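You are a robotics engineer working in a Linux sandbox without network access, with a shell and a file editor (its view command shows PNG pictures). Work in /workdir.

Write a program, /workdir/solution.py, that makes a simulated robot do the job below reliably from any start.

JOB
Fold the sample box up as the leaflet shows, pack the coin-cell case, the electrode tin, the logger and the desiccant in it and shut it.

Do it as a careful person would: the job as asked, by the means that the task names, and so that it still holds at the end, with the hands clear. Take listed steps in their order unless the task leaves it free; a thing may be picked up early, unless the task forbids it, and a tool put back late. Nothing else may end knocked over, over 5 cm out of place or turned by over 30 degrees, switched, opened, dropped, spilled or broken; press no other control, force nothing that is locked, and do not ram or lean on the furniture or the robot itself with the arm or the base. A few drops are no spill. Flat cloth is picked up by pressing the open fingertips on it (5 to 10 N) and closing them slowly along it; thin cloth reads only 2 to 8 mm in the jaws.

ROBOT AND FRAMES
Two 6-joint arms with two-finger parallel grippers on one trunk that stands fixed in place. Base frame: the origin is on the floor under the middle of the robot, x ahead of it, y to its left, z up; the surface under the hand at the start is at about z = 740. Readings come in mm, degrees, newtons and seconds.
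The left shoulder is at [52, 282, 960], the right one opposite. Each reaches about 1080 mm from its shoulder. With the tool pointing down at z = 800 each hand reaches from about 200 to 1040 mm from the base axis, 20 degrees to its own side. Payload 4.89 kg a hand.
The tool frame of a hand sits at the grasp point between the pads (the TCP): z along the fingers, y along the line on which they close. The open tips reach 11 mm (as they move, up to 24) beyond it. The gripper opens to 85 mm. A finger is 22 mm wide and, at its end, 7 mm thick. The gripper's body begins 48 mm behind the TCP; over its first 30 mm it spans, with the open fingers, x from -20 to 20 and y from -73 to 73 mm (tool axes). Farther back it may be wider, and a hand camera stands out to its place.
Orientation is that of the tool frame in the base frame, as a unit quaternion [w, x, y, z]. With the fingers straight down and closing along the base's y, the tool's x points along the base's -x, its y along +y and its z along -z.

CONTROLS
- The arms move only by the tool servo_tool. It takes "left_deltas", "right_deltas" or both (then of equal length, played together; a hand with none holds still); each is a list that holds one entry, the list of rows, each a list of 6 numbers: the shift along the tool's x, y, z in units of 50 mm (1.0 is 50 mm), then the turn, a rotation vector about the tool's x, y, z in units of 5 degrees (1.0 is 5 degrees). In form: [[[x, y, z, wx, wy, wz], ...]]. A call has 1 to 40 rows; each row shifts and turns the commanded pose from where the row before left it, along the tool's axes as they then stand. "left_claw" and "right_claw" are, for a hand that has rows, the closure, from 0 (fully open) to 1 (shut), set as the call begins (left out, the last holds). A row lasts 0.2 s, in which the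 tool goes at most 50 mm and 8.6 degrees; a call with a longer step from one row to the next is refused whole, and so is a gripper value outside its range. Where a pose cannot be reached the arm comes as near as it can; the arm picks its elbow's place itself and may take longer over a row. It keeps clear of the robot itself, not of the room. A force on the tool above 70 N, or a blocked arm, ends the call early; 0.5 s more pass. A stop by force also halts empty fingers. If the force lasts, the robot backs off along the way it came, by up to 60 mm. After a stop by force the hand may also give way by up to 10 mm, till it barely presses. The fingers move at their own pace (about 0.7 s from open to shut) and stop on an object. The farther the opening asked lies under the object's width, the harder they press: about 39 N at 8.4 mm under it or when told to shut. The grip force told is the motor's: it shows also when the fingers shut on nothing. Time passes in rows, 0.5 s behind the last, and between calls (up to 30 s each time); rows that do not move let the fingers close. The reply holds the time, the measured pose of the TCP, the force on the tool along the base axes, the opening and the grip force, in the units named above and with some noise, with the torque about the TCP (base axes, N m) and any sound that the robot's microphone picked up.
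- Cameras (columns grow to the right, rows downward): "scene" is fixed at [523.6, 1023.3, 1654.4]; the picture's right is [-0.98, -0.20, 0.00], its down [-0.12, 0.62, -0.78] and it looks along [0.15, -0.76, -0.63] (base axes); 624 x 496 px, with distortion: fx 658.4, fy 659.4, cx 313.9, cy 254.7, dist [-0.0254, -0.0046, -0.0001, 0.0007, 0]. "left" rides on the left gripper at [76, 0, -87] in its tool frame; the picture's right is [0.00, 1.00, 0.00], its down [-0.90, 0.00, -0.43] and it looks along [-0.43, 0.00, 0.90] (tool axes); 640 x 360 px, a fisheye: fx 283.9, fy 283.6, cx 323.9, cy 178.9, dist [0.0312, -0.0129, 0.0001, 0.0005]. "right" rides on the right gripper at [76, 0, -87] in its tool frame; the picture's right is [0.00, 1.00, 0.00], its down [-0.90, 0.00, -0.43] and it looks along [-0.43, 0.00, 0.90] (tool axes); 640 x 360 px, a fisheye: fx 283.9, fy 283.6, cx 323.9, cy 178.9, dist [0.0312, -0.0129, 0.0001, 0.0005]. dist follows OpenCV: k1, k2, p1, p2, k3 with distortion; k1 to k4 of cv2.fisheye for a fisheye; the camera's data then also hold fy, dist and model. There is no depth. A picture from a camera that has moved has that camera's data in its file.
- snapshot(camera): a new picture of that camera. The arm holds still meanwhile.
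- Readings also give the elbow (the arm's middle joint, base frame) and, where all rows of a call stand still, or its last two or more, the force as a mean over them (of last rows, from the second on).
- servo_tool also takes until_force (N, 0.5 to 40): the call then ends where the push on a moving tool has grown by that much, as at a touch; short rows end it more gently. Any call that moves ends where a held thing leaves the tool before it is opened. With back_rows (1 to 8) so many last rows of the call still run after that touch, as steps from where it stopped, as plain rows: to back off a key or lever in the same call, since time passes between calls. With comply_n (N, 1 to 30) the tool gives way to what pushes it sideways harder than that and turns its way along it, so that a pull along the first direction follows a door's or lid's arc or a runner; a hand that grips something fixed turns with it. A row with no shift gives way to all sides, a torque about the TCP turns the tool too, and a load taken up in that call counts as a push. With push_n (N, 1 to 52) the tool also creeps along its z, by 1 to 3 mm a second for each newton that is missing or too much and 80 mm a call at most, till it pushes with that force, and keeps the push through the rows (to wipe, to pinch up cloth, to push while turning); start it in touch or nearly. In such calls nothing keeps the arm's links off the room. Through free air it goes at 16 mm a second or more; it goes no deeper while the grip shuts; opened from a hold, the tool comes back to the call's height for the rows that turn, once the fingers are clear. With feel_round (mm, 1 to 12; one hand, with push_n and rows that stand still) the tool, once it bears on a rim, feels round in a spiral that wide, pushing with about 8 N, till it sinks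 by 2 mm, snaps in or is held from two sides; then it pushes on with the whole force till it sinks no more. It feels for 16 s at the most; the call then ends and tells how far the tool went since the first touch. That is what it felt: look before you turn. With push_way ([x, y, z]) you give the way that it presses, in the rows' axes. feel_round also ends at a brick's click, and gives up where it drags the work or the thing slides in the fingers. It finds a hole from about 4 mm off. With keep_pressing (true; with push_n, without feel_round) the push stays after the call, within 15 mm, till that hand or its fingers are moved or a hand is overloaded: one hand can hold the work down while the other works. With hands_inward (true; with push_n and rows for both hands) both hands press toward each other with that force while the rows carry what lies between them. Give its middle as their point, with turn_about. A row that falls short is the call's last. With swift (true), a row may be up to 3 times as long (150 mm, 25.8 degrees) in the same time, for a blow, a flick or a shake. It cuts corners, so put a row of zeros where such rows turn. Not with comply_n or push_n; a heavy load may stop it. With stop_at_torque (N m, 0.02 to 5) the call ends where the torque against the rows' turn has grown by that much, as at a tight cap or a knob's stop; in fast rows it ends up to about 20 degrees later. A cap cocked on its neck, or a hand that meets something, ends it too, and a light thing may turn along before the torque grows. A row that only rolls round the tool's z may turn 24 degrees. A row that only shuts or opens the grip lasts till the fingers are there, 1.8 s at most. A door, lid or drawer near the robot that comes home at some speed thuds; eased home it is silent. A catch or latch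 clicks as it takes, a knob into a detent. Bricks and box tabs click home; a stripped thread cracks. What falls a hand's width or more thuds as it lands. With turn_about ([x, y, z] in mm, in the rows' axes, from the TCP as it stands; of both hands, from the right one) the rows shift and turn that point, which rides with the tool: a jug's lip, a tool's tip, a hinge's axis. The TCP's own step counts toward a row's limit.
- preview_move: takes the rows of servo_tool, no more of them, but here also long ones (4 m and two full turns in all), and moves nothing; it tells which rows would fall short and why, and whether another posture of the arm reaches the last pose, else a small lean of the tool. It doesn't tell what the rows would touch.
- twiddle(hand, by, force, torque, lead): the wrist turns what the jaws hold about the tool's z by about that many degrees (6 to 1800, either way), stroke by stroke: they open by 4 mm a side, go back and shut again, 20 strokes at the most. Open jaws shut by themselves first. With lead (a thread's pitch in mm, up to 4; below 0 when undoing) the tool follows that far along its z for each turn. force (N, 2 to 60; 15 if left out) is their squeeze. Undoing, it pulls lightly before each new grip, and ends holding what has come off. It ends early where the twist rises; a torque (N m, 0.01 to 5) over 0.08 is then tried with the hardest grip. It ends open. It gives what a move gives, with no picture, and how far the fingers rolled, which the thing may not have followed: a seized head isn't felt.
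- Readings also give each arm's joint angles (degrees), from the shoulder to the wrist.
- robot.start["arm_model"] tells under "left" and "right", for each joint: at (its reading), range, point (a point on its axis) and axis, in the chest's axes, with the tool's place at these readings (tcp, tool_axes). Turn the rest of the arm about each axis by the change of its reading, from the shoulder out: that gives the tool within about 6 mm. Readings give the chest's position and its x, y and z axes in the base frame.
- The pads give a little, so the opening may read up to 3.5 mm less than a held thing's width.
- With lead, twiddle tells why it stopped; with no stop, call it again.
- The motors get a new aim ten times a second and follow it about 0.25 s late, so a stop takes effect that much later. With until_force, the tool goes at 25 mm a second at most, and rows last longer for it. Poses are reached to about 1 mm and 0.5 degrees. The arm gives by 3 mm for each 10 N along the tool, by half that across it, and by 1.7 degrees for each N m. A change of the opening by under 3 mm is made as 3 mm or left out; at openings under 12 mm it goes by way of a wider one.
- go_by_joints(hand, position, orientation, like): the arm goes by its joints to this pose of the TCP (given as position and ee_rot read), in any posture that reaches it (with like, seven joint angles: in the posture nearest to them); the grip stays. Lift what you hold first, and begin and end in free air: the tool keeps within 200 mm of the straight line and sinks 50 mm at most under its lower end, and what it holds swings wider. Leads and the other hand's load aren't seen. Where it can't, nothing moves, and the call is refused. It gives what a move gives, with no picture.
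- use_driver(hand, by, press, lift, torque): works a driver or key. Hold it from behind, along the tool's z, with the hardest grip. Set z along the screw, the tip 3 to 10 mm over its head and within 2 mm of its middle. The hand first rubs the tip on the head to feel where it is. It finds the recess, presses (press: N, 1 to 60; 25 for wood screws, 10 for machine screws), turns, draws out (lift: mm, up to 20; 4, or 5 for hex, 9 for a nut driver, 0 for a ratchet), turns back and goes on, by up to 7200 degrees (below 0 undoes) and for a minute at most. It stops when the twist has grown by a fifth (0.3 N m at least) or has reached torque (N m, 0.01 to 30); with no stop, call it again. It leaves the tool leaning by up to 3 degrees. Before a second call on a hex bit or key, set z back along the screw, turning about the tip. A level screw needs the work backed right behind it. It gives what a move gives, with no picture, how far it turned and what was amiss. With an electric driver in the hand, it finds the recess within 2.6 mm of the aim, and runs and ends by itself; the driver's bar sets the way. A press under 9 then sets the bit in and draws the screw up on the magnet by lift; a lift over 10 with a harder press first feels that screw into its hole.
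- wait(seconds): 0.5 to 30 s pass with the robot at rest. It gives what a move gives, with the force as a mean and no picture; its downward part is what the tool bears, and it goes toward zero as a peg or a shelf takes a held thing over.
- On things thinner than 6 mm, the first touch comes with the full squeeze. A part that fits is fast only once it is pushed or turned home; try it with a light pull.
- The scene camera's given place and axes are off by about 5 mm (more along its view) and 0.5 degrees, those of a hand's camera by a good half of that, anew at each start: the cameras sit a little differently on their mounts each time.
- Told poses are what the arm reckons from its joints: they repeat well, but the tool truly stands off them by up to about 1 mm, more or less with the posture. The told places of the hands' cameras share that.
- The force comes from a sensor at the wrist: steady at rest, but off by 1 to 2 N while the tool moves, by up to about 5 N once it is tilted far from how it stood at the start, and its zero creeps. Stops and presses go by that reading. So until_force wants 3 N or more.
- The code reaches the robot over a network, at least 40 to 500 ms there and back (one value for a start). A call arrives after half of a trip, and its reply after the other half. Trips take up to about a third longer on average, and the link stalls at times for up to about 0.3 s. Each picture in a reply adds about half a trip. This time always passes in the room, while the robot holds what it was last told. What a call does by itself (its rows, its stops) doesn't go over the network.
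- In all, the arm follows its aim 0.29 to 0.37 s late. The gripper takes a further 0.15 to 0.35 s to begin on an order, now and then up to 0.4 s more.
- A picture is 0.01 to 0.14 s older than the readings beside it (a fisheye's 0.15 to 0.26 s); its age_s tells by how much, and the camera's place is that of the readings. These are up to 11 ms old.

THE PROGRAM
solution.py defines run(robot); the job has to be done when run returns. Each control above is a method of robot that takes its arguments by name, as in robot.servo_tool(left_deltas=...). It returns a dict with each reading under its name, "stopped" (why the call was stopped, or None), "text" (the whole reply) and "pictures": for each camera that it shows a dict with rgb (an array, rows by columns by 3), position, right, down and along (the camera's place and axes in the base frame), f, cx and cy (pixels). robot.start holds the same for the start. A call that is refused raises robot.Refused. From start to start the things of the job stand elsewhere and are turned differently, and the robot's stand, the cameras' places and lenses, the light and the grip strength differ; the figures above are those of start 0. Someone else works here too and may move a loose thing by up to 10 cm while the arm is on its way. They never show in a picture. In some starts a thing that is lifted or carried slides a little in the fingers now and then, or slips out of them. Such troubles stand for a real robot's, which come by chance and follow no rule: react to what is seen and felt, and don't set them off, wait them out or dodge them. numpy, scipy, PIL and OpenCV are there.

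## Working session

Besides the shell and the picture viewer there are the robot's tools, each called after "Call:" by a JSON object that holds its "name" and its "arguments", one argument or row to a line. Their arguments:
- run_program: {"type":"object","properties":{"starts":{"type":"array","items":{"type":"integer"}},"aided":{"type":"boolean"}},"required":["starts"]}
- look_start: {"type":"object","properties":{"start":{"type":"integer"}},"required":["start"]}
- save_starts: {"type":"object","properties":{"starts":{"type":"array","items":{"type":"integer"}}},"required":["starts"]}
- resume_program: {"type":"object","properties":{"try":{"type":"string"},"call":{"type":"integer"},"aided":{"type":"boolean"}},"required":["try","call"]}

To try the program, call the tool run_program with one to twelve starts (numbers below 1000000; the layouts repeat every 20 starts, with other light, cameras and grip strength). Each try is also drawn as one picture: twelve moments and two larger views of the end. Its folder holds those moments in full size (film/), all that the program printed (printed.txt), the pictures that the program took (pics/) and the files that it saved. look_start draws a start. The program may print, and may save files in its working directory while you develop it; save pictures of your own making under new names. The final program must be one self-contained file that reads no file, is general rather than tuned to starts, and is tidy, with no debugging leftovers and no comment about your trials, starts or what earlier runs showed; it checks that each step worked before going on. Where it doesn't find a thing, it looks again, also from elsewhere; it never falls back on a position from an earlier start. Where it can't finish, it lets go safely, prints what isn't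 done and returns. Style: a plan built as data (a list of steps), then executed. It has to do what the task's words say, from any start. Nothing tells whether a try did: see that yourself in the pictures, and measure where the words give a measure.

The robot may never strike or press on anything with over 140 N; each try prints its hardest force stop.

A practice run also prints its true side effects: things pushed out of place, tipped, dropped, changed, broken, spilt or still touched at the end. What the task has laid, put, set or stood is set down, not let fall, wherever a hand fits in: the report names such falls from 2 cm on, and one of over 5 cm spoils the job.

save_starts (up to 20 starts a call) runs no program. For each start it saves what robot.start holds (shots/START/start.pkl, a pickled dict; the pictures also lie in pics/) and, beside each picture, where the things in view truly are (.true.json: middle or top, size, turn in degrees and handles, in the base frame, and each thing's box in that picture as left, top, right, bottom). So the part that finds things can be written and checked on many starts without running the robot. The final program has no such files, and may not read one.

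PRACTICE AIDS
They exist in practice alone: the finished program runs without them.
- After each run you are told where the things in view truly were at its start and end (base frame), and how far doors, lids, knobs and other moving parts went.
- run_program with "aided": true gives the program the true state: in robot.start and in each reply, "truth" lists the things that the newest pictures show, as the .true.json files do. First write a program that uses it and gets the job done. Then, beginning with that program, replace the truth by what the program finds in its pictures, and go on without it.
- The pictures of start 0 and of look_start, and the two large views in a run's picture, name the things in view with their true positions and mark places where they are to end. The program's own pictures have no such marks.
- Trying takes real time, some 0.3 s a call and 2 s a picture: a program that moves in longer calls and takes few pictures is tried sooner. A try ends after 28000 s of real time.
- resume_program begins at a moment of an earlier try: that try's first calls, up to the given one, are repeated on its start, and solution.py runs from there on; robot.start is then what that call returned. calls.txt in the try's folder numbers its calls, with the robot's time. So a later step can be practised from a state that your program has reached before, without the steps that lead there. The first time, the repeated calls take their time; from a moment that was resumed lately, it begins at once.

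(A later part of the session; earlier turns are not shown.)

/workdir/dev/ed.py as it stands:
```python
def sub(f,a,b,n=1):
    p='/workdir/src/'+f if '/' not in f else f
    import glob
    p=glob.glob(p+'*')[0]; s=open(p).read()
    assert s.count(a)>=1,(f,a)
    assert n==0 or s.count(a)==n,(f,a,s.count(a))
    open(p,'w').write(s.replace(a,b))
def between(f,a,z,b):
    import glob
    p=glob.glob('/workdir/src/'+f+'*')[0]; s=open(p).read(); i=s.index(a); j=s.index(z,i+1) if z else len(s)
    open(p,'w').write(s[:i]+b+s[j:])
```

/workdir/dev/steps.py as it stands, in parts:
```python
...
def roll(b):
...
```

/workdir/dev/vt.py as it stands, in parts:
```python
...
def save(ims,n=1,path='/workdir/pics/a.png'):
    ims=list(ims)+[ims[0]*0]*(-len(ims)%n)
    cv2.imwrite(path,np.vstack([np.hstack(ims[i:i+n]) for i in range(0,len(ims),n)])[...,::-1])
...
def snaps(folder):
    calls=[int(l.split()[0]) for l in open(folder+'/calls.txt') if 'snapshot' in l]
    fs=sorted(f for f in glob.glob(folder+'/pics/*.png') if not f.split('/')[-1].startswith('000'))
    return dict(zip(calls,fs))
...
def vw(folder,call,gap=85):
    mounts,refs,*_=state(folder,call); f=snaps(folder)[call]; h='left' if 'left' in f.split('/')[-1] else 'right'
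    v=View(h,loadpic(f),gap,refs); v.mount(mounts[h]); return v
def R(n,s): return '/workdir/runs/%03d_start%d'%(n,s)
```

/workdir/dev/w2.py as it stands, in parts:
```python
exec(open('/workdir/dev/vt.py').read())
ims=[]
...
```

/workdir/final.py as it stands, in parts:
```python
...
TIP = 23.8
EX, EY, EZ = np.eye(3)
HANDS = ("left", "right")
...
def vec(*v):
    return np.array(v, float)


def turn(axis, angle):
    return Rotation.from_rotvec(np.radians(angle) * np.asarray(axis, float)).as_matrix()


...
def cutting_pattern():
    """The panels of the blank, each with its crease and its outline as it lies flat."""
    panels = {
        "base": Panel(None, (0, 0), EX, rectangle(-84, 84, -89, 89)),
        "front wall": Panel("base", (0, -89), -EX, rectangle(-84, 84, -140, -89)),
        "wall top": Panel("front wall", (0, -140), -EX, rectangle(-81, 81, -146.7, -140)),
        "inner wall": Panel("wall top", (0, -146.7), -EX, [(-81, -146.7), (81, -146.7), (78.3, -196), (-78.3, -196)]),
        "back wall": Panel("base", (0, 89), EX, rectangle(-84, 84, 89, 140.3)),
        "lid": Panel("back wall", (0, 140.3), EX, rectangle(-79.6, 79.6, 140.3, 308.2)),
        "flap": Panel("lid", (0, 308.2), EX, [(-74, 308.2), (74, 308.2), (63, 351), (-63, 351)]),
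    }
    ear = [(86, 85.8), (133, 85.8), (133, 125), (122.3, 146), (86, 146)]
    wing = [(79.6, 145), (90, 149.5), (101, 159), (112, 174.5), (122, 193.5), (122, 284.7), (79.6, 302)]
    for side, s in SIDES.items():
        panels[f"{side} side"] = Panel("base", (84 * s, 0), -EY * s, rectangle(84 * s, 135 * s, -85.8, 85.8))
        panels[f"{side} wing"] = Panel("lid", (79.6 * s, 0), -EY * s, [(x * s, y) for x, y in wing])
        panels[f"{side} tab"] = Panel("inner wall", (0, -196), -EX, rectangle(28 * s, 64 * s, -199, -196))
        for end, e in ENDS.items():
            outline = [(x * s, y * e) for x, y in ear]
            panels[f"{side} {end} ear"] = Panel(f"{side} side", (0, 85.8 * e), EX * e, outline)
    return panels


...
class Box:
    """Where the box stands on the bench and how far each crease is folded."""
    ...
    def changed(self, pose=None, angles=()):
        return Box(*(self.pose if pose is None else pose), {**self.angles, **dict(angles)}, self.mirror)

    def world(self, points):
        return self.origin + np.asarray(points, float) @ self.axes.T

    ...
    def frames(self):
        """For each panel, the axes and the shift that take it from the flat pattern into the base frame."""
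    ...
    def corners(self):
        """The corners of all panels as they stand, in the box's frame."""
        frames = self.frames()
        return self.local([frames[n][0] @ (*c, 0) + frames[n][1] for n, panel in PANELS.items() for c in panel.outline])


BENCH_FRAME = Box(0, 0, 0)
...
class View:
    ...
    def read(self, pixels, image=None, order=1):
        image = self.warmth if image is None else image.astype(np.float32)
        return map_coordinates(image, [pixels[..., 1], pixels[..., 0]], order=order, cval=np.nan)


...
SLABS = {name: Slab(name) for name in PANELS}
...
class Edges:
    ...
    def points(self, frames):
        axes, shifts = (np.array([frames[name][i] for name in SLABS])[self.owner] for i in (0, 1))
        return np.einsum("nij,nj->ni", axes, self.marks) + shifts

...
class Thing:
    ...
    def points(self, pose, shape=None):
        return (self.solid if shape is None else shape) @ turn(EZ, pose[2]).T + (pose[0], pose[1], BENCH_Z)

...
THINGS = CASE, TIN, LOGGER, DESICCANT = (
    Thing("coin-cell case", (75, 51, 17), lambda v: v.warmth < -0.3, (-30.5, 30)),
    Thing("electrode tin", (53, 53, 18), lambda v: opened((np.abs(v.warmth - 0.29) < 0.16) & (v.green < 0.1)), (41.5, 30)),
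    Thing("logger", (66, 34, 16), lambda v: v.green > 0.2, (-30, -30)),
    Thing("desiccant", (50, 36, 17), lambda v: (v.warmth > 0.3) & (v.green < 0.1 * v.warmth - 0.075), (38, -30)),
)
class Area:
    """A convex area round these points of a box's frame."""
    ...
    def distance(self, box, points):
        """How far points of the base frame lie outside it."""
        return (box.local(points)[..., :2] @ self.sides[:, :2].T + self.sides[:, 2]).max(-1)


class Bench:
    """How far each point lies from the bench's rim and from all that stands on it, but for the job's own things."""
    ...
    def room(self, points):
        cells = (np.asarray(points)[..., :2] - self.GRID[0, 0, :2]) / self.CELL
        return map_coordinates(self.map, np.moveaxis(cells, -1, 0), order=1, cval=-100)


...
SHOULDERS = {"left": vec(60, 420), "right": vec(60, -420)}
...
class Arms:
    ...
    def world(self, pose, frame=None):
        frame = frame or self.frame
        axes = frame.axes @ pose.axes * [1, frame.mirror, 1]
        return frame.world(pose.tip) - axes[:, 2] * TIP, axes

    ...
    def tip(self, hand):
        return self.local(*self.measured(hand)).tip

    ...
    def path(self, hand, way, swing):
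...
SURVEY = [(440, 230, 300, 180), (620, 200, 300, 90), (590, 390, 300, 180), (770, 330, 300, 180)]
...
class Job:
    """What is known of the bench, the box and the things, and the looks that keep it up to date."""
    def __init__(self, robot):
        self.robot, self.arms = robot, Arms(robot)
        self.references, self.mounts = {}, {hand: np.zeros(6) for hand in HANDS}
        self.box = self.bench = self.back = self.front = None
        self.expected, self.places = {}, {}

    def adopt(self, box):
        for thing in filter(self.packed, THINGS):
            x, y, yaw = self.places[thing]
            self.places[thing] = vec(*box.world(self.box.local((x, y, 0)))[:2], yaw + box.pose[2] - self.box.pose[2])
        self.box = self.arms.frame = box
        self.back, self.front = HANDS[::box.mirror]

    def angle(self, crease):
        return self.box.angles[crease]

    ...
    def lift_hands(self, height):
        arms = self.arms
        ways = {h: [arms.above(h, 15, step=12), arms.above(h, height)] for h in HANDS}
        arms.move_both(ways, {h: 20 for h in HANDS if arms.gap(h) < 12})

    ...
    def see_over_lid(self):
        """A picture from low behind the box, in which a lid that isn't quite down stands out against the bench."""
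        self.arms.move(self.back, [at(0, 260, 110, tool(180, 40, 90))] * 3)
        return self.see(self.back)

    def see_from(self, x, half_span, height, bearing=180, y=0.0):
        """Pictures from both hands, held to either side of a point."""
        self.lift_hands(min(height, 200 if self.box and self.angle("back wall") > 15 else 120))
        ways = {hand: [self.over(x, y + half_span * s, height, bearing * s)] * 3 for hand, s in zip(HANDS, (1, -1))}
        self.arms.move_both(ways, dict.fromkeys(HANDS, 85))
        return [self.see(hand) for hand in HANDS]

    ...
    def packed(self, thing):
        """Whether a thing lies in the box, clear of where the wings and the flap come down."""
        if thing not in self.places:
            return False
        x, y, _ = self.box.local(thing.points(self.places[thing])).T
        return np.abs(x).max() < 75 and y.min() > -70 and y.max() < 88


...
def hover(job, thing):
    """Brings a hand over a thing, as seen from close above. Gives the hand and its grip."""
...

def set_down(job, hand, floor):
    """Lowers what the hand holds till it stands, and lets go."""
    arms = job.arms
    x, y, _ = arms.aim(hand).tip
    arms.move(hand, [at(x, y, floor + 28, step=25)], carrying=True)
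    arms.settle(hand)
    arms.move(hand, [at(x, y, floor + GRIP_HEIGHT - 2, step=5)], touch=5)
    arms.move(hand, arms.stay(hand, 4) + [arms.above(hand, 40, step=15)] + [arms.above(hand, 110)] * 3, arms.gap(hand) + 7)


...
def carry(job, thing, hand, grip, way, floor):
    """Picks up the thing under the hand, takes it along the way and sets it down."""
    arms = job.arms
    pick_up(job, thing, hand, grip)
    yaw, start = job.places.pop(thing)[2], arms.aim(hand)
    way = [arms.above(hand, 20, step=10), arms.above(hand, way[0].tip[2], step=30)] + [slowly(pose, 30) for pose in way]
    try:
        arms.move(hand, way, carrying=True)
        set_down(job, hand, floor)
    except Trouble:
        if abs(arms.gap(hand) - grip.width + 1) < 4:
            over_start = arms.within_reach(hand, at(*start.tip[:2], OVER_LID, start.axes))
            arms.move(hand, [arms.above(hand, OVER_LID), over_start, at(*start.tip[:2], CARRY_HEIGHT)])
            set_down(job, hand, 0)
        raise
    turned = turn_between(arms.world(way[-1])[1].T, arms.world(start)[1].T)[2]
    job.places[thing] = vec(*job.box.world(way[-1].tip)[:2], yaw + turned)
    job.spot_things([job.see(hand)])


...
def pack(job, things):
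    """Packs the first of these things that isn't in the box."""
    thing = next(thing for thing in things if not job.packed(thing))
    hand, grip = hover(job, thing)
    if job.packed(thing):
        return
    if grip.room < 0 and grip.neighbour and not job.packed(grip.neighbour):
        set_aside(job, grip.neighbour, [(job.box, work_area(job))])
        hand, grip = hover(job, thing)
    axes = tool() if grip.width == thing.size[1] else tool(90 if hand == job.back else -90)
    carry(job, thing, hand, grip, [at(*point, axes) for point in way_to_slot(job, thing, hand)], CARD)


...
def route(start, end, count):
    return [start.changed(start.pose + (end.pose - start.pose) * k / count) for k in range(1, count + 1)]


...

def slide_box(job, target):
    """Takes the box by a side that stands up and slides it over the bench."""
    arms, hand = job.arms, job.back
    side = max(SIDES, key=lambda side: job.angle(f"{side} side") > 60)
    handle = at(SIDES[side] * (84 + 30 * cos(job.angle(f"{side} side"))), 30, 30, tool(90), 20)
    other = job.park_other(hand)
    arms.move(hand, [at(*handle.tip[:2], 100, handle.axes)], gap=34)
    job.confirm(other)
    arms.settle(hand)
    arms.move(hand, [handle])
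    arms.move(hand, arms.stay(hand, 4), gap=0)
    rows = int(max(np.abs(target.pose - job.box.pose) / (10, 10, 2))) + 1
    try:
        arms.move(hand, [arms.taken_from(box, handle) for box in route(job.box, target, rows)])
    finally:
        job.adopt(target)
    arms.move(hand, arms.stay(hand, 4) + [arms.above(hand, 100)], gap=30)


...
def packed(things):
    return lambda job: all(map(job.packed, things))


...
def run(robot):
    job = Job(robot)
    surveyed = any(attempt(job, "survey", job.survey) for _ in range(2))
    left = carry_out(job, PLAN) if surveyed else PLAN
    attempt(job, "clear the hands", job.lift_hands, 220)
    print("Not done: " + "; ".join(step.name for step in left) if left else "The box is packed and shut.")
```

```bash
cd /workdir; grep -n "STEP pack the coin" -A7 runs/040_start60/log.txt | cut -c1-110 | head -16; grep -n "STEP pack the logger" -A10 runs/040_start52/log.txt | cut -c1-110 | head -18; python3 - <<E
import json
for r,k in ((60,'coin-cell case'),(52,'logger'),(52,'coin-cell case'),(56,'desiccant'),(63,'desiccant')):
  last=None;o=''
  for l in open('runs/040_start%d/truth.jsonl'%r):
    n,g,t=json.loads(l)
    if k in t and t[k]!=last:
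        last=t[k]; o+=' %d:%s'%(n,[int(v) for v in last])
  print(r,k,o)
E
for r in 67 79; do grep -n "STEP roll" -A12 runs/040_start$r/log.txt | sed -n '9,12p' | cut -c1-170; done;  grep -n "STEP fold up the near wing" -A14 runs/040_start60/log.txt | cut -c1-150 | head -15
```

```text
182:STEP pack the coin-cell case 254
183-   m255 park_other:679 |l [ -91.8 -379.5  229.1] e[-0.4 -0.5 -0.9] F[ 0.2  0.3 -0.5] g85 box[-0.3 -0.2] y0
184-   m256 hover:806 |r [144.7 453.5 101.2] e[-1.3  0.1  1.2] F[ 1.  -0.1 -1.1] g85 box[-0.3 -0.2] y0 flap=51
185-   m258 pick_up:828 |r [144.3 452.4  65.3] e[-0.6 -0.1 -0.7] F[ 0.7  0.1 -1.2] g65 box[-0.3 -0.2] y0 flap=
186-   ! 259 stopped in row 13 (right hand): the force on the tool changed by as much as was asked; the comman
187-   m259 pick_up:829 |r [145.2 452.2  10.7] e[0. 0. 0.] F[ 1.1 -0.5  0.4] g65 box[-0.3 -0.2] y0 flap=51 FWG
188-  TROUBLE 259 Trouble('the fingers met something beside the coin-cell case')
189-  look 264 t541 [702.6  44.2 181.6] q0.91  | true box[-0.6  0.2] y0 IW=92 NFE=90 WT=88 FW=89 flap=51 FFE=9
--
191:STEP pack the coin-cell case 264
192-   m265 park_other:679 |l [ -92.6 -378.9  229.3] e[-0.8 -0.3 -0.7] F[-0.   0.2 -0.2] g85 box[-0.6  0.2] y0
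193-   m266 hover:806 |r [143.9 453.5  99.2] e[-0.9  0.7 -0.8] F[ 0.7 -0.1 -1.2] g85 box[-0.6  0.2] y0 flap=51
194-   m268 hover:806 |r [117.7 499.   99.1] e[-1.   0.3 -0.9] F[ 0.7 -0.1 -1.5] g85 box[-0.6  0.2] y0 flap=51
195-   m270 pick_up:828 |r [119.2 500.4  66. ] e[ 0.6 -0.1  0. ] F[ 0.7  0.  -1.4] g65 box[-0.6  0.2] y0 flap=
196-   m271 pick_up:829 |r [118.9 500.8   3.4] e[ 0.2  0.3 -0.6] F[ 0.6 -0.2 -1.1] g65 box[-0.6  0.2] y0 flap=
197-   m272 pick_up:831 |r [119.1 500.9   3.8] e[ 0.4  0.4 -0.2] F[ 0.7 -0.1 -1.1] g51 box[-0.6  0.2] y0 flap=
211:STEP pack the logger 275
212-   m276 park_other:679 |r [  28.7 -395.   231.8] e[1.6 1.6 1.8] F[-1.1  0.2  0.4] g85 box[-0.1 -0.4] y0 fl
213-   m277 hover:806 |l [243.6 304.6  99.7] e[ 0.2 -0.2 -0.3] F[0.5 0.1 0.4] g85 box[-0.1 -0.4] y0 FWG=96 fla
214-   m279 pick_up:828 |l [250.  307.6  65.9] e[-0.5  0.1 -0.1] F[ 0.  -0.5  0.4] g48 box[-0.1 -0.4] y0 FWG=9
215-   m280 pick_up:829 |l [250.1 307.5   3.7] e[-0.4  0.  -0.3] F[ 0.8 -0.2  0.2] g48 box[-0.1 -0.4] y0 FWG=9
216-   m281 pick_up:831 |l [250.1 307.5   3.9] e[-0.4  0.  -0.1] F[0.1 0.  0.7] g34 box[-0.1 -0.4] y0 FWG=96 f
217-   ! 282 stopped in row 14 (left hand): the held thing left the tool; the commanded pose is now the measur
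218-   m282 carry:844 |l [249.7 307.5  79.3] e[0. 0. 0.] F[0.1 0.1 0.3] g25 box[-0.1 -0.4] y0 FWG=96 flap=48 F
219-  TROUBLE 282 Trouble('stopped in row 14 (left hand): the held thing left the tool; the commanded pose is 
220-  look 287 t610 [588.9 -22.5  -2.3] q0.97  | true box[ 0.1 -0.5] y0 IW=89 WT=91 FWG=96 FW=89 FFE=90 flap=4
221-     things off  no-log
222:STEP pack the logger 287
223-   m300 park_other:679 |r [  27.7 -397.1  229.5] e[ 0.4 -0.4 -0.5] F[-0.2 -0.   0.8] g85 box[ 0.1 -0.5] y0
224-   m301 hover:806 |l [235.7 307.4 100.3] e[-0.1  0.2  0.3] F[-0.   0.1  0. ] g85 box[ 0.1 -0.5] y0 FWG=96 
225-   m303 pick_up:828 |l [243.3 309.3  65.8] e[-0.3 -0.7 -0.2] F[ 0.3 -0.7 -0.3] g48 box[ 0.1 -0.5] y0 FWG=9
226-   m304 pick_up:829 |l [243.6 309.1   3.6] e[ 0.  -0.9 -0.4] F[ 0.3 -0.3  0.1] g48 box[ 0.1 -0.5] y0 FWG=9
227-   m305 pick_up:831 |l [243.5 309.1   3.6] e[-0.1 -0.9 -0.4] F[0.1 0.2 0. ] g34 box[ 0.1 -0.5] y0 FWG=96 f
228-   m306 carry:844 |l [-30.5 -31.9  79.8] e[-0.5 -1.9 -0.2] F[ 0.4 -0.7 -0.4] g34 box[ 0.1 -0.5] y0 WT=91 I
60 coin-cell case  3:[860, -405, 748, -54] 263:[835, -454, 748, -56] 277:[674, 13, 751, 1] 353:[674, 20, 751, 1]
52 logger  3:[853, 272, 748, 90] 286:[847, 276, 748, 139] 310:[559, -52, 751, 178] 354:[559, -62, 751, 178]
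52 coin-cell case  3:[697, -307, 748, 79] 240:[687, -378, 748, 78] 254:[560, 9, 751, -2] 354:[560, 1, 751, -2]
56 desiccant  3:[577, 415, 748, 166] 272:[492, 426, 748, 167] 284:[657, -52, 751, 178] 312:[657, -59, 751, 178]
63 desiccant  3:[824, 489, 748, -36] 288:[773, 571, 748, -36] 300:[631, 62, 751, 5] 328:[630, 71, 751, 5]
95-   m134 roll_front_wall:1133 |l [  0.8 -68.9  21.3] e[0.8 0.3 1.7] F[ 0.3 -0.5  4.5] g45 box[-0.3  0. ] y-0 WT=98 IW=25 FW=90 FFE=90 NFE=90 NBE=88 FBE=91 NS=90 FS=90 
96-   m135 roll_front_wall:1134 |l [  0.4 -78.9  16. ] e[0.4 1.2 0.8] F[0.9 3.1 4.1] g24 box[-0.3  0. ] y-0 WT=98 FW=90 IW=60 FFE=90 NFE=90 NBE=88 FBE=91 NS=90 FS=90 
97-   m136 roll_front_wall:1135 |l [ -0.1 -84.4  19.8] e[-0.1  1.6 -3.2] F[ 2.5  5.2 -6.4] g18 box[-0.3 -2. ] y-0 WT=84 IW=82 FW=89 FFE=90 NFE=90 NBE=88 FBE=91 NS=90 FS=9
98-   m137 roll_front_wall:1139 |l [ -0.4 -84.5  68.8] e[-0.4 -0.1 -1.2] F[ 0.6  0.1 -0.7] g30 box[-0.3 -2. ] y-0 IW=45 WT=54 FW=52 NBE=88 FBE=91 NFE=87 FFE=87 NS=90 FS=9
128-   m172 roll_front_wall:1133 |r [  0.2 -68.5  21.5] e[0.2 0.7 1.9] F[ 0.5 -1.3  3.8] g44 box[0.2 0.5] y0 WT=98 IW=26 FW=90 NFE=91 FFE=90 NBE=89 FBE=86 NS=90 FS=90 
129-   m173 roll_front_wall:1134 |r [  0.2 -77.9  17.9] e[0.2 2.2 2.7] F[0.5 3.7 5.8] g23 box[0.2 0.5] y0 WT=98 FW=90 IW=59 NFE=90 FFE=90 NBE=89 FBE=86 NS=90 FS=90 
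130-   m174 roll_front_wall:1135 |r [ -0.7 -81.3  19.6] e[-0.7  4.7 -3.4] F[ 1.5  9.6 -6.3] g20 box[ 0.2 -1.5] y-1 WT=93 IW=68 FW=89 NFE=90 FFE=90 NBE=89 FBE=86 NS=90 FS=
131-   m175 roll_front_wall:1139 |r [  0.  -80.8  69.9] e[ 0.   0.5 -0.1] F[-0.6 -0.3  0. ] g30 box[ 0.2 -1.5] y-1 IW=35 WT=54 FW=51 NBE=89 FBE=86 FFE=87 NFE=87 NS=88 FS=
134:STEP fold up the near wing 194
135-   m195 hold_down:1007 |l [ 12.1 212.3  90.2] e[0.1 0.3 0.2] F[ 1.2 -1.  -0.2] g46 box[-1.2  0. ] y0 FWG=96 FBE=90 NBE=87 FS=90 NS=90 WT=88 
136-   confirm 196 q1.00
137-   m197 hold_down:1010 |l [ 12.9 212.6   3.6] e[ 0.9  0.6 17.6] F[-3.2 -2.7 32.8] g48 box[-0.2 -0. ] y0 FWG=96 FBE=90 NBE=87 FS=90 NS=90 IW=92 
138-   m198 pry:1041 |r [-143.5  254.1   15.8] e[-1.   0.1  1.8] F[ 0.3 -0.1 -0.5] g30 box[-0.2 -0. ] y0 FWG=96 FBE=90 NBE=87 FS=90 NS=90 IW=92 
139-   m199 pry:1045 |r [-133.3  253.5    0. ] e[-6.8 -0.4  1.5] F[-19.1   1.    8.6] g30 box[-0.2 -0. ] y0 FWG=96 FBE=90 NBE=87 FS=90 NS=90 IW=92 
140-   m200 fold_wing:1156 |r [-81.1 267.8  27. ] e[-1.5 -0.2 -1.3] F[-3.3  0.5  0.9] g30 box[-4.4  0.1] y4 NWG=84 FWG=96 FBE=90 NBE=87 FS=90 NS=90 IW
141-   m201 fold_wing:1157 |r [-58.2 266.8  11.5] e[ 0.4 -1.2  1.9] F[-0.5 -2.3  5.9] g0 box[-4.4  0.1] y4 NWG=152 FWG=96 FBE=90 NBE=87 FS=90 NS=90 IW
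142-   m202 fold_wing:1158 |r [-115.3  267.2   88.4] e[ 0.7 -0.8 -1.6] F[ 0.8 -0.1 -1. ] g12 box[-5.4  0.1] y4 FWG=96 NWG=88 FBE=90 NBE=87 FS=90 NS=90
143-   ! 203 stopped in row 4 (left hand): the held thing left the tool; the commanded pose is now the measured one
144-  look 208 t423 [702.5  40.2 181.9] q0.97 NWG=89/88 | true box[-0.5  0.2] y0 IW=92 NFE=90 WT=88 FW=89 FFE=90 FWG=96 NS=90 NWG=88 NBE=87 FBE=90 FS=
145-     things off log[ 0.7 -6.8]
146:STEP fold up the near wing 208
147-   m209 hold_down:1007 |l [ 12.1 212.   90.6] e[ 0.1 -0.   0.6] F[ 0.4 -1.6  0.2] g46 box[-0.5  0.2] y0 FWG=96 NWG=88 FBE=90 NBE=87 FS=90 NS=90 WT
148-   confirm 210 q0.95
```

View /workdir/runs/040_start60/film.png

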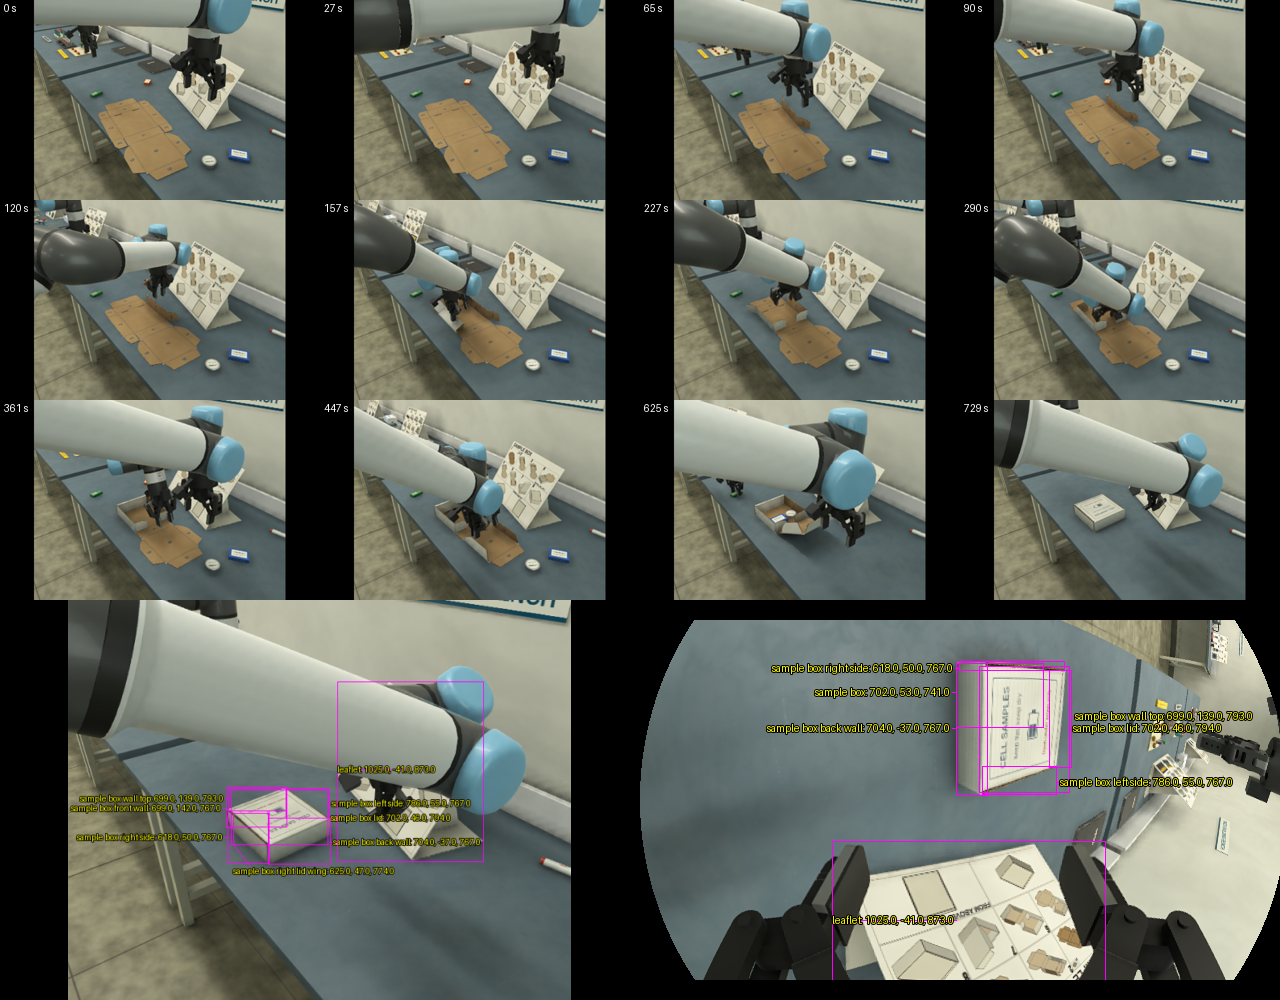

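```bash
cd /workdir; ls dev; nproc; cat dev/runmock.py; cat dev/mockjob.py; cat dev/build.sh; wc -l dev/mock*.py
```

```text
L.py
aid.py
build.sh
cam.py
ed.py
geo.py
items.json
lib0.py
lib1.py
log.txt
mock.py
mockjob.py
poses.py
pr.sh
runmock.py
s1.py
steps.py
steps2.py
steps3.py
summ.py
t1.py
t10.py
t11.py
t12.py
t13.py
t14.py
t15.py
t2.py
t3.py
t4.py
t5.py
t6.py
t7.py
t8.py
t9.py
trueposes.json
v1.py
v2.py
v3.py
v4.py
v5.py
v6.py
v7.py
v8.py
v9.py
vt.py
w1.py
w2.py
w3.py
2
import sys,time,mock
src=''.join(open(f).read() for f in sys.argv[1:])
g={}; exec(compile(src,'sol','exec'),g)
t=time.time(); r=mock.Robot(**g.get('MOCK',{}))
try: g['run'](r)
finally:
    print('sim',round(r.d.time,1),'calls',r.calls,'real',round(time.time()-t,1))
    if r.frames: r.sheet('../pics/mock.png')

MOCK=dict(box=(560,-30,-8),items={'coin-cell case':(697,-307,79),'electrode tin':(560,-280,47),'logger':(853,273,90),'desiccant':(751,183,65)})
class _B:
    def room(s,p): p=np.asarray(p); return np.minimum(p[...,0]-400,800-p[...,0])
def _upd(job):
    T={t['name']:t for t in job.robot.r.reply(None)['truth']}; t=T['sample box']; b=Box(*t['centre'][:2],t['yaw'])
    job.adopt(b.changed(angles={_mine(n[11:],b.mirror):t['now'] for n,t in T.items() if 'now' in t}))
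    for th in THINGS: job.places[th]=vec(*T[th.name]['centre'][:2],T[th.name]['yaw'])
def _sv(job): job.see_from(*SURVEY[0]); _upd(job); job.bench=_B()
def _lk(job,focus):
    x,y,_=job.box.world((0,focus,0)); job.lift_hands(220); job.see_from(x-25,215,240,y=y); _upd(job); job.expected={}
    L('  look',job.box.pose,{_sh(c):round(a) for c,a in job.box.angles.items() if abs(a)>1})
Job.survey=_sv; Job.look=_lk; Job.confirm=lambda j,h:None; Job.see=lambda j,h:None
def _sp(job,v): _b=job.box; _upd(job); job.adopt(_b); return THINGS
Job.spot_things=_sp
cd /workdir/src; cat a_base.py b_vision.py c_arms.py d_job.py e_folds.py f_plan.py > ../final.py; cp ../final.py ../solution.py
[ "$1" = final ] || { for f in aid.py "$@"; do cat ../dev/$f >> ../solution.py; done; }
cd ..; python3 -m pyflakes final.py 2>/dev/null; python3 -c "import runpy; runpy.run_path('final.py')"; wc -l final.py
  191 dev/mock.py
   15 dev/mockjob.py
  206 total
```

```bash
cd /workdir; python3 - <<'E'
import json,glob,numpy as np,os
for s in range(20):
    T={}
    for f in glob.glob('shots/%d/**/*.true.json'%s,recursive=True):
        j=json.load(open(f)); j=j if isinstance(j,list) else j.get('things',j)
        for t in j: T[t['name']]=t
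    o='%2d'%s
    for k in ['sample box','coin-cell case','electrode tin','logger','desiccant','leaflet']:
        if k in T:
            c=T[k].get('centre') or T[k].get('middle'); o+=' %s(%d,%d,%d)'%(k[:3],c[0],c[1],T[k].get('yaw',0))
    print(o)
E
```

```text
 0 sam(658,31,172) coi(860,-405,-54) ele(745,-360,150) log(619,370,14) des(927,316,-140)
 1 sam(483,-145,-10) coi(618,-404,136) ele(465,-477,-110) log(663,262,87) des(617,384,125) lea(840,-32,-77)
 2 sam(685,108,-25) coi(772,-305,34) ele(544,-214,123) log(576,376,26) des(536,483,-28)
 3 sam(604,27,179) coi(761,-311,156) ele(601,-392,-36) log(653,436,94) des(824,489,-36)
 4 sam(641,-41,9) coi(770,-436,49) ele(626,-336,-100) log(909,290,-4) des(749,380,81)
 5 sam(755,-60,-27) coi(825,-326,-63) ele(848,-450,-56) log(587,303,50) des(782,329,-129)
 6 sam(786,-39,179) coi(819,-487,124) ele(672,-436,119) log(763,380,-83) des(800,241,-123)
 7 sam(550,127,160) coi(700,-232,80) ele(551,-364,-139) log(633,546,148) des(654,469,-173)
 8 sam(560,-34,-29) coi(703,-384,-143) ele(581,-486,-119) log(560,383,29) des(504,288,63)
 9 sam(711,-142,2) coi(800,-454,-127) ele(605,-406,-94) log(746,277,46) des(586,335,73)
10 sam(585,16,45) coi(730,-366,-123) ele(464,-385,99) log(859,341,-36) des(615,363,-148)
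11 sam(655,29,30) coi(852,-208,99) ele(718,-229,-131) log(786,530,-12) des(815,343,111)
12 sam(535,-12,-1) coi(697,-307,79) ele(610,-288,47) log(853,273,90) des(751,183,65)
13 sam(644,6,22) coi(662,-271,-76) ele(584,-242,-93) log(642,444,94) des(738,236,44)
14 sam(645,81,8) coi(613,-293,7) ele(810,-171,140) log(632,491,-97) des(771,404,176)
15 sam(595,40,-27) coi(706,-323,-58) ele(553,-348,120) log(515,314,74) des(701,421,-130)
16 sam(623,8,25) coi(652,-409,-141) ele(480,-306,38) log(650,450,112) des(577,415,166) lea(943,189,-76)
17 sam(553,49,30) coi(494,-249,140) ele(624,-412,-26) log(433,512,-150) des(579,372,-59)
18 sam(698,-115,18) coi(679,-512,67) ele(871,-390,48) log(708,279,7) des(544,374,-30)
19 sam(800,36,-12) coi(735,-304,-158) ele(818,-411,-40) log(877,435,88) des(701,395,-140)
```

```bash
cd /workdir; cat dev/vt.py; ls runs/040_start60 | head -5; ls runs/040_start60/pics | head -24; grep -n snapshot runs/040_start60/calls.txt | head -10
```

```text
import json,pickle,time,sys,glob
from PIL import Image
src=''.join(open('/workdir/src/'+f).read() for f in ('a_base.py','b_vision.py','c_arms.py','d_job.py','e_folds.py','f_plan.py'))
exec(compile(src,'src','exec'))
np.set_printoptions(suppress=True,precision=2,linewidth=200)
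def loadpic(path):
    p=json.load(open(path[:-4]+'.json')); p['rgb']=np.array(Image.open(path).convert('RGB')); return p
def draw(view,box,scale=2):
    im=cv2.resize(view.picture['rgb'],None,fx=scale,fy=scale,interpolation=cv2.INTER_CUBIC)
    bad=cv2.resize(np.isnan(view.warmth).astype(np.uint8),None,fx=scale,fy=scale)>0
    im[bad]=im[bad]//2+np.array([60,0,60],np.uint8)
    e=Edges(view,box,4); fr=box.frames(); px=view.project(e.points(fr)); er=e.errors(fr)
    for p,r,a in zip(px,er,e.across):
        q=(p+.5)*scale-.5; t=q-a*r*scale*5
        cv2.line(im,tuple((q*16).astype(int)),tuple((t*16).astype(int)),(255,0,0),1,cv2.LINE_AA,4); cv2.circle(im,tuple((q*16).astype(int)),12,(0,255,0),-1,8,4)
    return im
def save(ims,n=1,path='/workdir/pics/a.png'):
    ims=list(ims)+[ims[0]*0]*(-len(ims)%n)
    cv2.imwrite(path,np.vstack([np.hstack(ims[i:i+n]) for i in range(0,len(ims),n)])[...,::-1])
def runviews(folder,gaps=None,refs=None,sel=None):
    refs={} if refs is None else refs; out=[]
    fs=sorted(f for f in glob.glob(folder+'/pics/*.png') if 'scene' not in f and not f.split('/')[-1].startswith('000'))
    for i,f in enumerate(fs):
        if sel is None or i in sel: out.append(View('left' if 'left' in f.split('/')[-1] else 'right',loadpic(f),gaps[i] if gaps else 85,refs))
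    return out
P=json.load(open('/workdir/dev/trueposes.json'))
def snaps(folder):
    calls=[int(l.split()[0]) for l in open(folder+'/calls.txt') if 'snapshot' in l]
    fs=sorted(f for f in glob.glob(folder+'/pics/*.png') if not f.split('/')[-1].startswith('000'))
    return dict(zip(calls,fs))
def state(folder,call):
    fs=sorted(glob.glob(folder+'/state*.pkl')); ns=[int(f[-7:-4]) for f in fs]
    f=[f for f,n in zip(fs,ns) if n<=call][-1] if call>=ns[0] else fs[0]
    mounts,refs,places,pose,angles,ex=pickle.load(open(f,'rb'))
    return mounts,refs,places,Box(*pose,angles),ex
def vw(folder,call,gap=85):
    mounts,refs,*_=state(folder,call); f=snaps(folder)[call]; h='left' if 'left' in f.split('/')[-1] else 'right'
    v=View(h,loadpic(f),gap,refs); v.mount(mounts[h]); return v
def R(n,s): return '/workdir/runs/%03d_start%d'%(n,s)
calls.txt
film
film.png
log.txt
pics
000_left.json
000_left.png
000_right.json
000_right.png
000_scene.json
000_scene.png
003_left.json
003_left.png
004_right.json
004_right.png
008_left.json
008_left.png
009_right.json
009_right.png
013_left.json
013_left.png
014_right.json
014_right.png
018_left.json
018_left.png
019_right.json
019_right.png
024_left.json
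024_left.png
3:3 3.9 s snapshot
4:4 4.3 s snapshot
7:7 9.5 s snapshot
8:8 9.9 s snapshot
11:11 15.1 s snapshot
12:12 15.5 s snapshot
15:15 19.4 s snapshot
16:16 19.8 s snapshot
20:20 31.1 s snapshot
21:21 31.5 s snapshot
```

```bash
cd /workdir/dev; cat > benches.py <<'E'
exec(open('vt.py').read())
runs={0:R(40,60),1:R(40,61),2:R(38,42),3:R(40,63),4:R(38,44),5:R(39,65),6:R(39,66),7:R(40,67),8:R(39,48),9:R(39,49),10:R(40,50),11:R(40,51),12:R(40,52),13:R(40,53),14:R(39,54),15:R(39,55),16:R(40,56),17:R(39,57),18:R(39,58),19:R(40,79)}
out={};ims=[]
for k,f in runs.items():
    T={}
    for l in list(open(f+'/truth.jsonl'))[:8]: T.update(json.loads(l)[2])
    views=[vw(f,c) for c in sorted(snaps(f))[:8]]
    b=Box(*T['sample box'][:2],T['sample box'][3]); pl={t:vec(*T[t.name][:2],T[t.name][3]) for t in THINGS}
    B=Bench(views,b,pl); out[k]=(B.map,b.pose,{t.name:p for t,p in pl.items()})
    im=np.dstack([np.clip(128+B.map*1.0,0,255)*(B.map>0)]*3).astype(np.uint8)
    cell=lambda p:((np.asarray(p)[...,:2]-B.GRID[0,0,:2])/4)[...,::-1].astype(np.int32)
    cv2.polylines(im,[cv2.convexHull(cell(b.world(b.corners())))],True,(255,0,0))
    for t,p in pl.items(): cv2.polylines(im,[cv2.convexHull(cell(t.points(p)))],True,(0,0,255))
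    im=im[::-1,::-1].copy(); cv2.putText(im,str(k),(5,20),0,.6,(255,255,0)); ims.append(cv2.resize(im,None,fx=.8,fy=.8,interpolation=cv2.INTER_AREA))
pickle.dump(out,open('benches.pkl','wb')); save(ims,4)
E
python3 benches.py
```

```text
(no output)
```

View /workdir/pics/a.png

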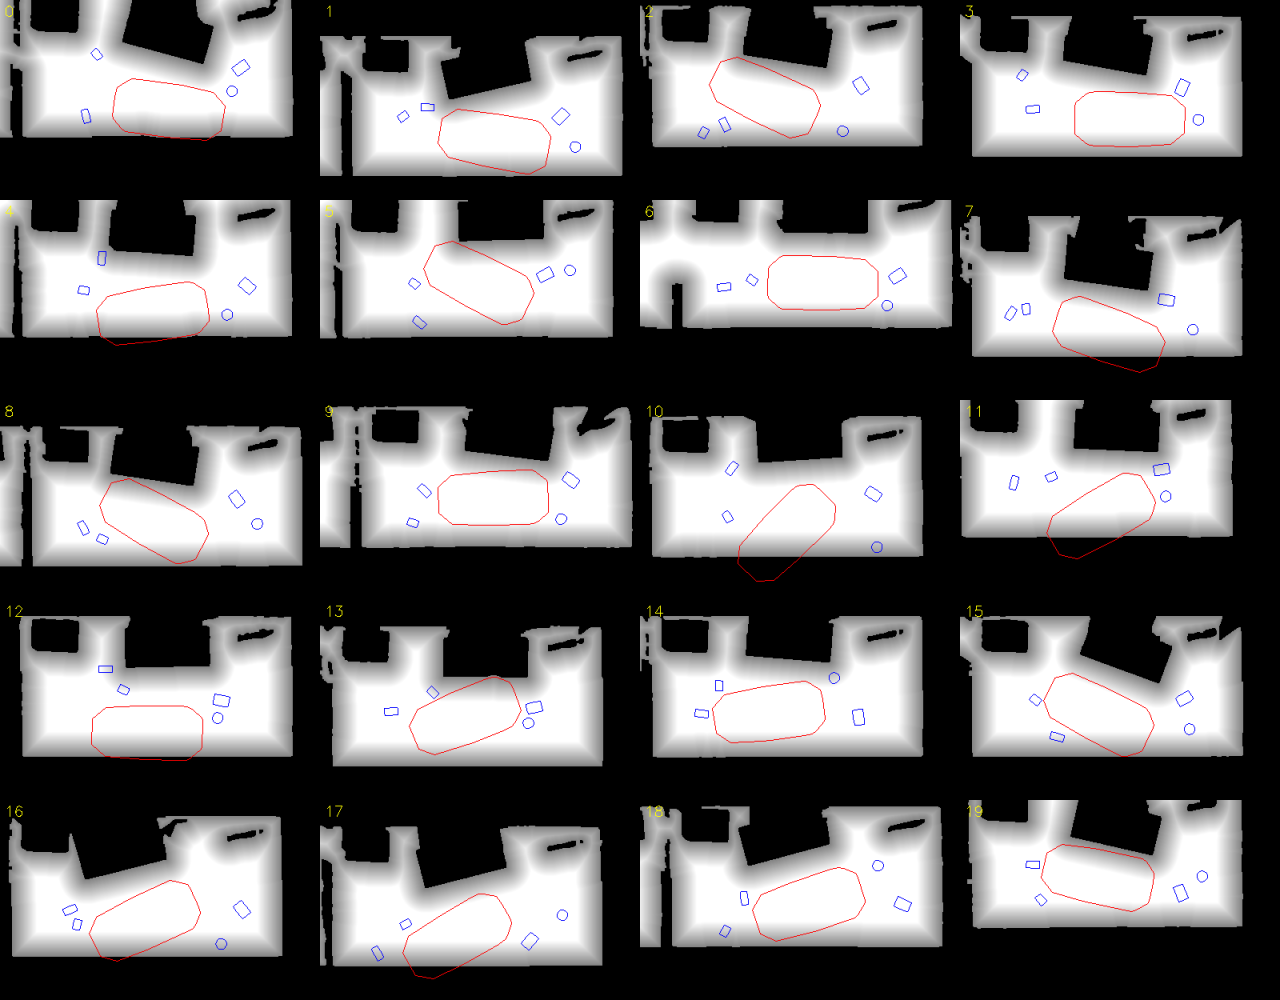

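```bash
cd /workdir; python3 - <<'E'
exec(open('/workdir/dev/ed.py').read())
sub('c_','''        self.expected, self.places = {}, {}
''','''        self.expected, self.places, self.fallen = {}, {}, set()
''')
sub('c_','''        """Whether a thing lies in the box, clear of where the wings and the flap come down."""
        if thing not in self.places:
''','''        """Whether a thing was put in the box and lies clear of where the wings and the flap come down."""
        if thing not in self.places or thing in self.fallen:
''')
sub('d_','''            set_down(job, hand, 0)
        raise
''','''            set_down(job, hand, 0)
        else:
            job.fallen.add(thing)
        raise
''')
sub('d_','''    """Packs the first of these things that isn't in the box."""
    thing = next(thing for thing in things if not job.packed(thing))
    hand, grip = hover(job, thing)
    if job.packed(thing):
        return
''','''    """Packs the first of these things that isn't in the box. One that has fallen in gets one try at being set right."""
    thing = next(thing for thing in things if not job.packed(thing))
    hand, grip = hover(job, thing)
    if job.packed(thing):
        return
    job.fallen.discard(thing)
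''')
E
cd dev; cat > fuzz.py <<'E'
import sys,io,contextlib
exec(open('/workdir/dev/vt.py').read())
BM=pickle.load(open('/workdir/dev/benches.pkl','rb'))
def layout(seed):
    g=np.random.default_rng(seed)
    m=BM[int(g.choice([1,3,7,8,10,12,13,14,15,16,17,18,9,2,4]))][0]
    rim=200+4*np.argmax(m[:,200]>0); new=g.uniform(320,560); k=int(round((new-rim)/4)); m=np.roll(m,(k,int(g.integers(-15,16))),(0,1))
    if k>0: m[:k]=-100
    else: m[len(m)+k-1:]=-100
    B=Bench.__new__(Bench); B.map=m; rim=200+4*np.argmax(m[:,200]>0)
    for _ in range(999):
        yaw=np.clip(g.normal(0,22),-47,47)+180*(g.random()<.25)
        b=Box(rim+g.uniform(100,270),np.clip(g.normal(0,75),-150,150),yaw); c=b.world(b.corners())
        if (B.room(c[c[:,0]>rim+60])>0).all(): break
    A=Area(b.corners()); pl={}
    for t,s in zip(THINGS,(-1,-1,1,1)):
        for _ in range(9999):
            p=vec(rim+g.uniform(60,420),s*g.uniform(170,550),g.uniform(-180,180)); P=t.points(p)
            if B.room(P).min()>12 and A.distance(b,P).min()>12 and all(np.linalg.norm(p[:2]-q[:2])>t.radius+o.radius+3 for o,q in pl.items()): break
        pl[t]=p
    return B,b,pl,rim
W={}
def note(k,v=0):
    k=k+' @'+W['step']; W['notes'][k]=max(W['notes'].get(k,-1e9),v)
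def inside(points,lo,hi): return np.minimum(points-lo,hi-points).min(1).max()
def panel_pts(box):
    fr=box.frames(); return np.concatenate([s.marks@fr[n][0].T+fr[n][1] for n,s in SLABS.items()])
class FA(Arms):
    def __init__(s,robot):
        s.frame=BENCH_FRAME; s.pinned={}; s.clicks=2; s.g=dict(left=85,right=85)
        s.aims={'left':(vec(578,257,1028),np.diag([-1.,1,-1])),'right':(vec(608,-311,1000),np.diag([-1.,1,-1]))}
    def measured(s,h): return s.aims[h]
    def unloaded(s,h): return s.aims[h]
    def gap(s,h): return s.g[h]
    def force(s,h):
        f=sys._getframe(1).f_locals
        return f['self'].out*10 if 'self' in f else vec(0,0,25)
    def move_both(s,ways,gaps=(),swing=8.5,carrying=False,touch=None):
        f=sys._getframe(1)
        if f.f_code.co_name=='move': f=f.f_back
        fn=f.f_code.co_name
        for h,g in dict(gaps).items(): s.g[h]=g
        if fn=='pick_up':
            th=f.f_locals['thing']; W['target']=th
            if dict(gaps).get(f.f_locals['hand'],99)<f.f_locals['grip'].width: s.g[f.f_locals['hand']]=f.f_locals['grip'].width; W['held']=(th,f.f_locals['hand'],s.aims[f.f_locals['hand']],W['pl'][th])
        if fn=='set_down' and gaps: W['held']=None
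        paths={h:s.path(h,w,swing) for h,w in ways.items()}
        pp=panel_pts(W['box']) if fn in('carry','hover','park_other','see_from','pick_up','set_down') else None
        for i in range(max(map(len,paths.values()))):
            for h,p in paths.items():
                pl,ax=s.aims[h]=s.world(p[min(i,len(p)-1)]); tip=pl+ax[:,2]*TIP; z=tip[2]-740
                over=np.linalg.norm(tip-270*ax[:,2]-vec(*SHOULDERS[h],960))-925
                if over>3: note('reach '+fn,over)
                g=s.g[h]
                if z<30:
                    for t,q in W['pl'].items():
                        if t is W.get('target') and fn in('pick_up','carry','set_down'): continue
                        L=np.abs((t.points(q)-tip)@ax); P=(t.points(q)-tip)@ax; P[:,1]=np.abs(P[:,1])
                        d=inside(P,vec(-11,g/2,-60),vec(11,g/2+10,0))
                        if d>-3: note('finger on %s in %s'%(t.name[:3],fn),d)
                if z<3 and fn=='pry':
                    r=W['B'].room(tip[None])[0]
                    if r<0: note('pry off bench/leaflet',-r)
                if z<60 and tip[0]>W['rim']+200 and fn not in('pick_up','set_down','carry'):
                    r=W['B'].room(tip[None])[0]
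                    if r<5-z*.4: note('leaflet '+fn,-r)
                if pp is not None:
                    P=(pp-tip)@ax
                    d=max(inside(P,vec(-12,-g/2-10,-72),vec(12,g/2+10,0)),inside(P,vec(-20,-73,-110),vec(20,73,-60)),inside(P,vec(20,-25,-150),vec(100,25,-95)))
                    if d>-3: note('hand on box in '+fn,d)
                if W['held'] and W['held'][1]==h:
                    th,_,(p0,a0),q0=W['held']; R=ax@a0.T; c=pl+R@(vec(*q0[:2],740)-p0)
                    W['pl'][th]=vec(*c[:2],q0[2]+np.degrees(np.arctan2(R[1,0],R[0,0])))
                    if pp is not None and c[2]>745:
                        P=(pp-c)@turn(EZ,W['pl'][th][2]); d=inside(P,vec(*-th.size[:2]/2,0),vec(*th.size[:2]/2,th.size[2]))
                        if d>-6: note('load on box',d)
                    r=W['B'].room(th.points(W['pl'][th])).min()
                    if r<-(c[2]-740)*.4 and c[0]>W['rim']+200: note('load at leaflet',-r)
                    for t,q in W['pl'].items():
                        if t is not th and c[2]<760 and np.linalg.norm(q[:2]-c[:2])<(t.size[1]+th.size[1])/2+2: note('load on thing')
            a,b=(s.aims[h][0] for h in HANDS)
            if fn in('carry','hover','see_from','park_other','slide_box') and np.linalg.norm((a-b)[:2])<170: note('hands close '+fn,170-np.linalg.norm((a-b)[:2]))
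        return False
Arms=FA
def _upd(job): job.places.update(W['pl']); return THINGS
def _sv(job):
    job.see_from(*SURVEY[0]); job.box=W['box']; job.adopt(W['box']); job.bench=W['B']; _upd(job)
def _lk(job,focus):
    x,y,_=job.box.world((0,focus,0)); raised=max(job.angle("back wall"),job.expected.get("back wall",0))>15
    W['box']=W['box'].changed(angles=job.expected); job.expected={}
    job.lift_hands(220 if raised else 120); job.see_from(x-25,215,260 if raised else 220,y=y); job.adopt(W['box']); _upd(job)
    if job.angle('lid')>60: job.see_over_lid()
_sb=slide_box
def slide_box(job,target):
    W['slides']+=1
    A=Area(W['box'].corners()); low=W['box'].corners()
    for b in route(W['box'],target,12):
        for t,q in W['pl'].items():
            d=A.distance(b,t.points(q)).min()
            if d<0: note('box sweeps '+t.name[:3],-d)
    c=b.world(low); c=c[c[:,0]>W['rim']+100]; r=W['B'].room(c).min()
    if r<0: note('box ends at leaflet',-r)
    _sb(job,target); W['box']=target
_sa=set_aside
def set_aside(*a): W['aside']+=1; _sa(*a)
Job.survey=_sv; Job.look=_lk; Job.confirm=lambda j,h:None; Job.see=lambda j,h:None; Job.spot_things=lambda j,v:_upd(j)
_at=attempt
def attempt(job,name,*a): W['step']=name.replace('fold ','').replace('the ',''); return _at(job,name,*a)
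class Rb: Refused=KeyError; start=None
def one(seed):
    B,b,pl,rim=layout(seed); W.clear(); W.update(B=B,box=b,pl=pl,rim=rim,notes={},held=None,slides=0,aside=0,step='')
    o=io.StringIO()
    with contextlib.redirect_stdout(o): run(Rb())
    t=o.getvalue().replace('The box is packed and shut.\n','')
    return seed,rim,b.pose,W['box'].pose,W['slides'],W['aside'],W['notes'],t
if __name__=='__main__':
    from multiprocessing import Pool
    with Pool(2) as p: res=p.map(one,range(int(sys.argv[1]),int(sys.argv[2])))
    pickle.dump(res,open('fuzz.pkl','wb'))
    import collections; C=collections.defaultdict(list)
    for seed,rim,p0,p1,ns,na,notes,t in res:
        for k,v in notes.items(): C[k].append((round(v),seed))
        for l in set(t.split('\n'))-{''}: C['MSG '+l[:110]].append((0,seed))
    for k in sorted(C): print(k,len(C[k]),sorted(C[k])[::-1][:4])
    print('slides',np.bincount([r[4] for r in res]),'aside',np.bincount([r[5] for r in res]))
E
time python3 fuzz.py 0 10
```

```text
finger on ele in set_down @pack desiccant 10 [(-2, 9), (-2, 8), (-2, 7), (-2, 6)]
hands close see_from @in far front ear 10 [(15, 2), (12, 9), (12, 8), (12, 6)]
hands close see_from @in near front ear 9 [(9, 4), (9, 0), (7, 7), (7, 5)]
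hands close see_from @roll inner wall over 10 [(6, 4), (6, 0), (4, 9), (4, 8)]
hands close see_from @up far wing 10 [(27, 4), (27, 0), (25, 7), (25, 5)]
hands close see_from @up near wing 10 [(30, 2), (25, 9), (25, 6), (25, 3)]
hands close see_from @up one side 9 [(33, 4), (21, 8), (17, 0), (11, 5)]
hands close see_from @up other side 10 [(12, 2), (8, 9), (8, 8), (8, 6)]
load on box @pack electrode tin 3 [(-4, 8), (-4, 5), (-4, 2)]
slides [1 9] aside [10]Traceback (most recent call last):
  File "<stdin>", line 2, in <module>
  File "<string>", line 5, in sub
AssertionError: ('c_', '        self.expected, self.places = {}, {}\n')

real	0m7.426s
user	0m12.333s
sys	0m0.137s
```

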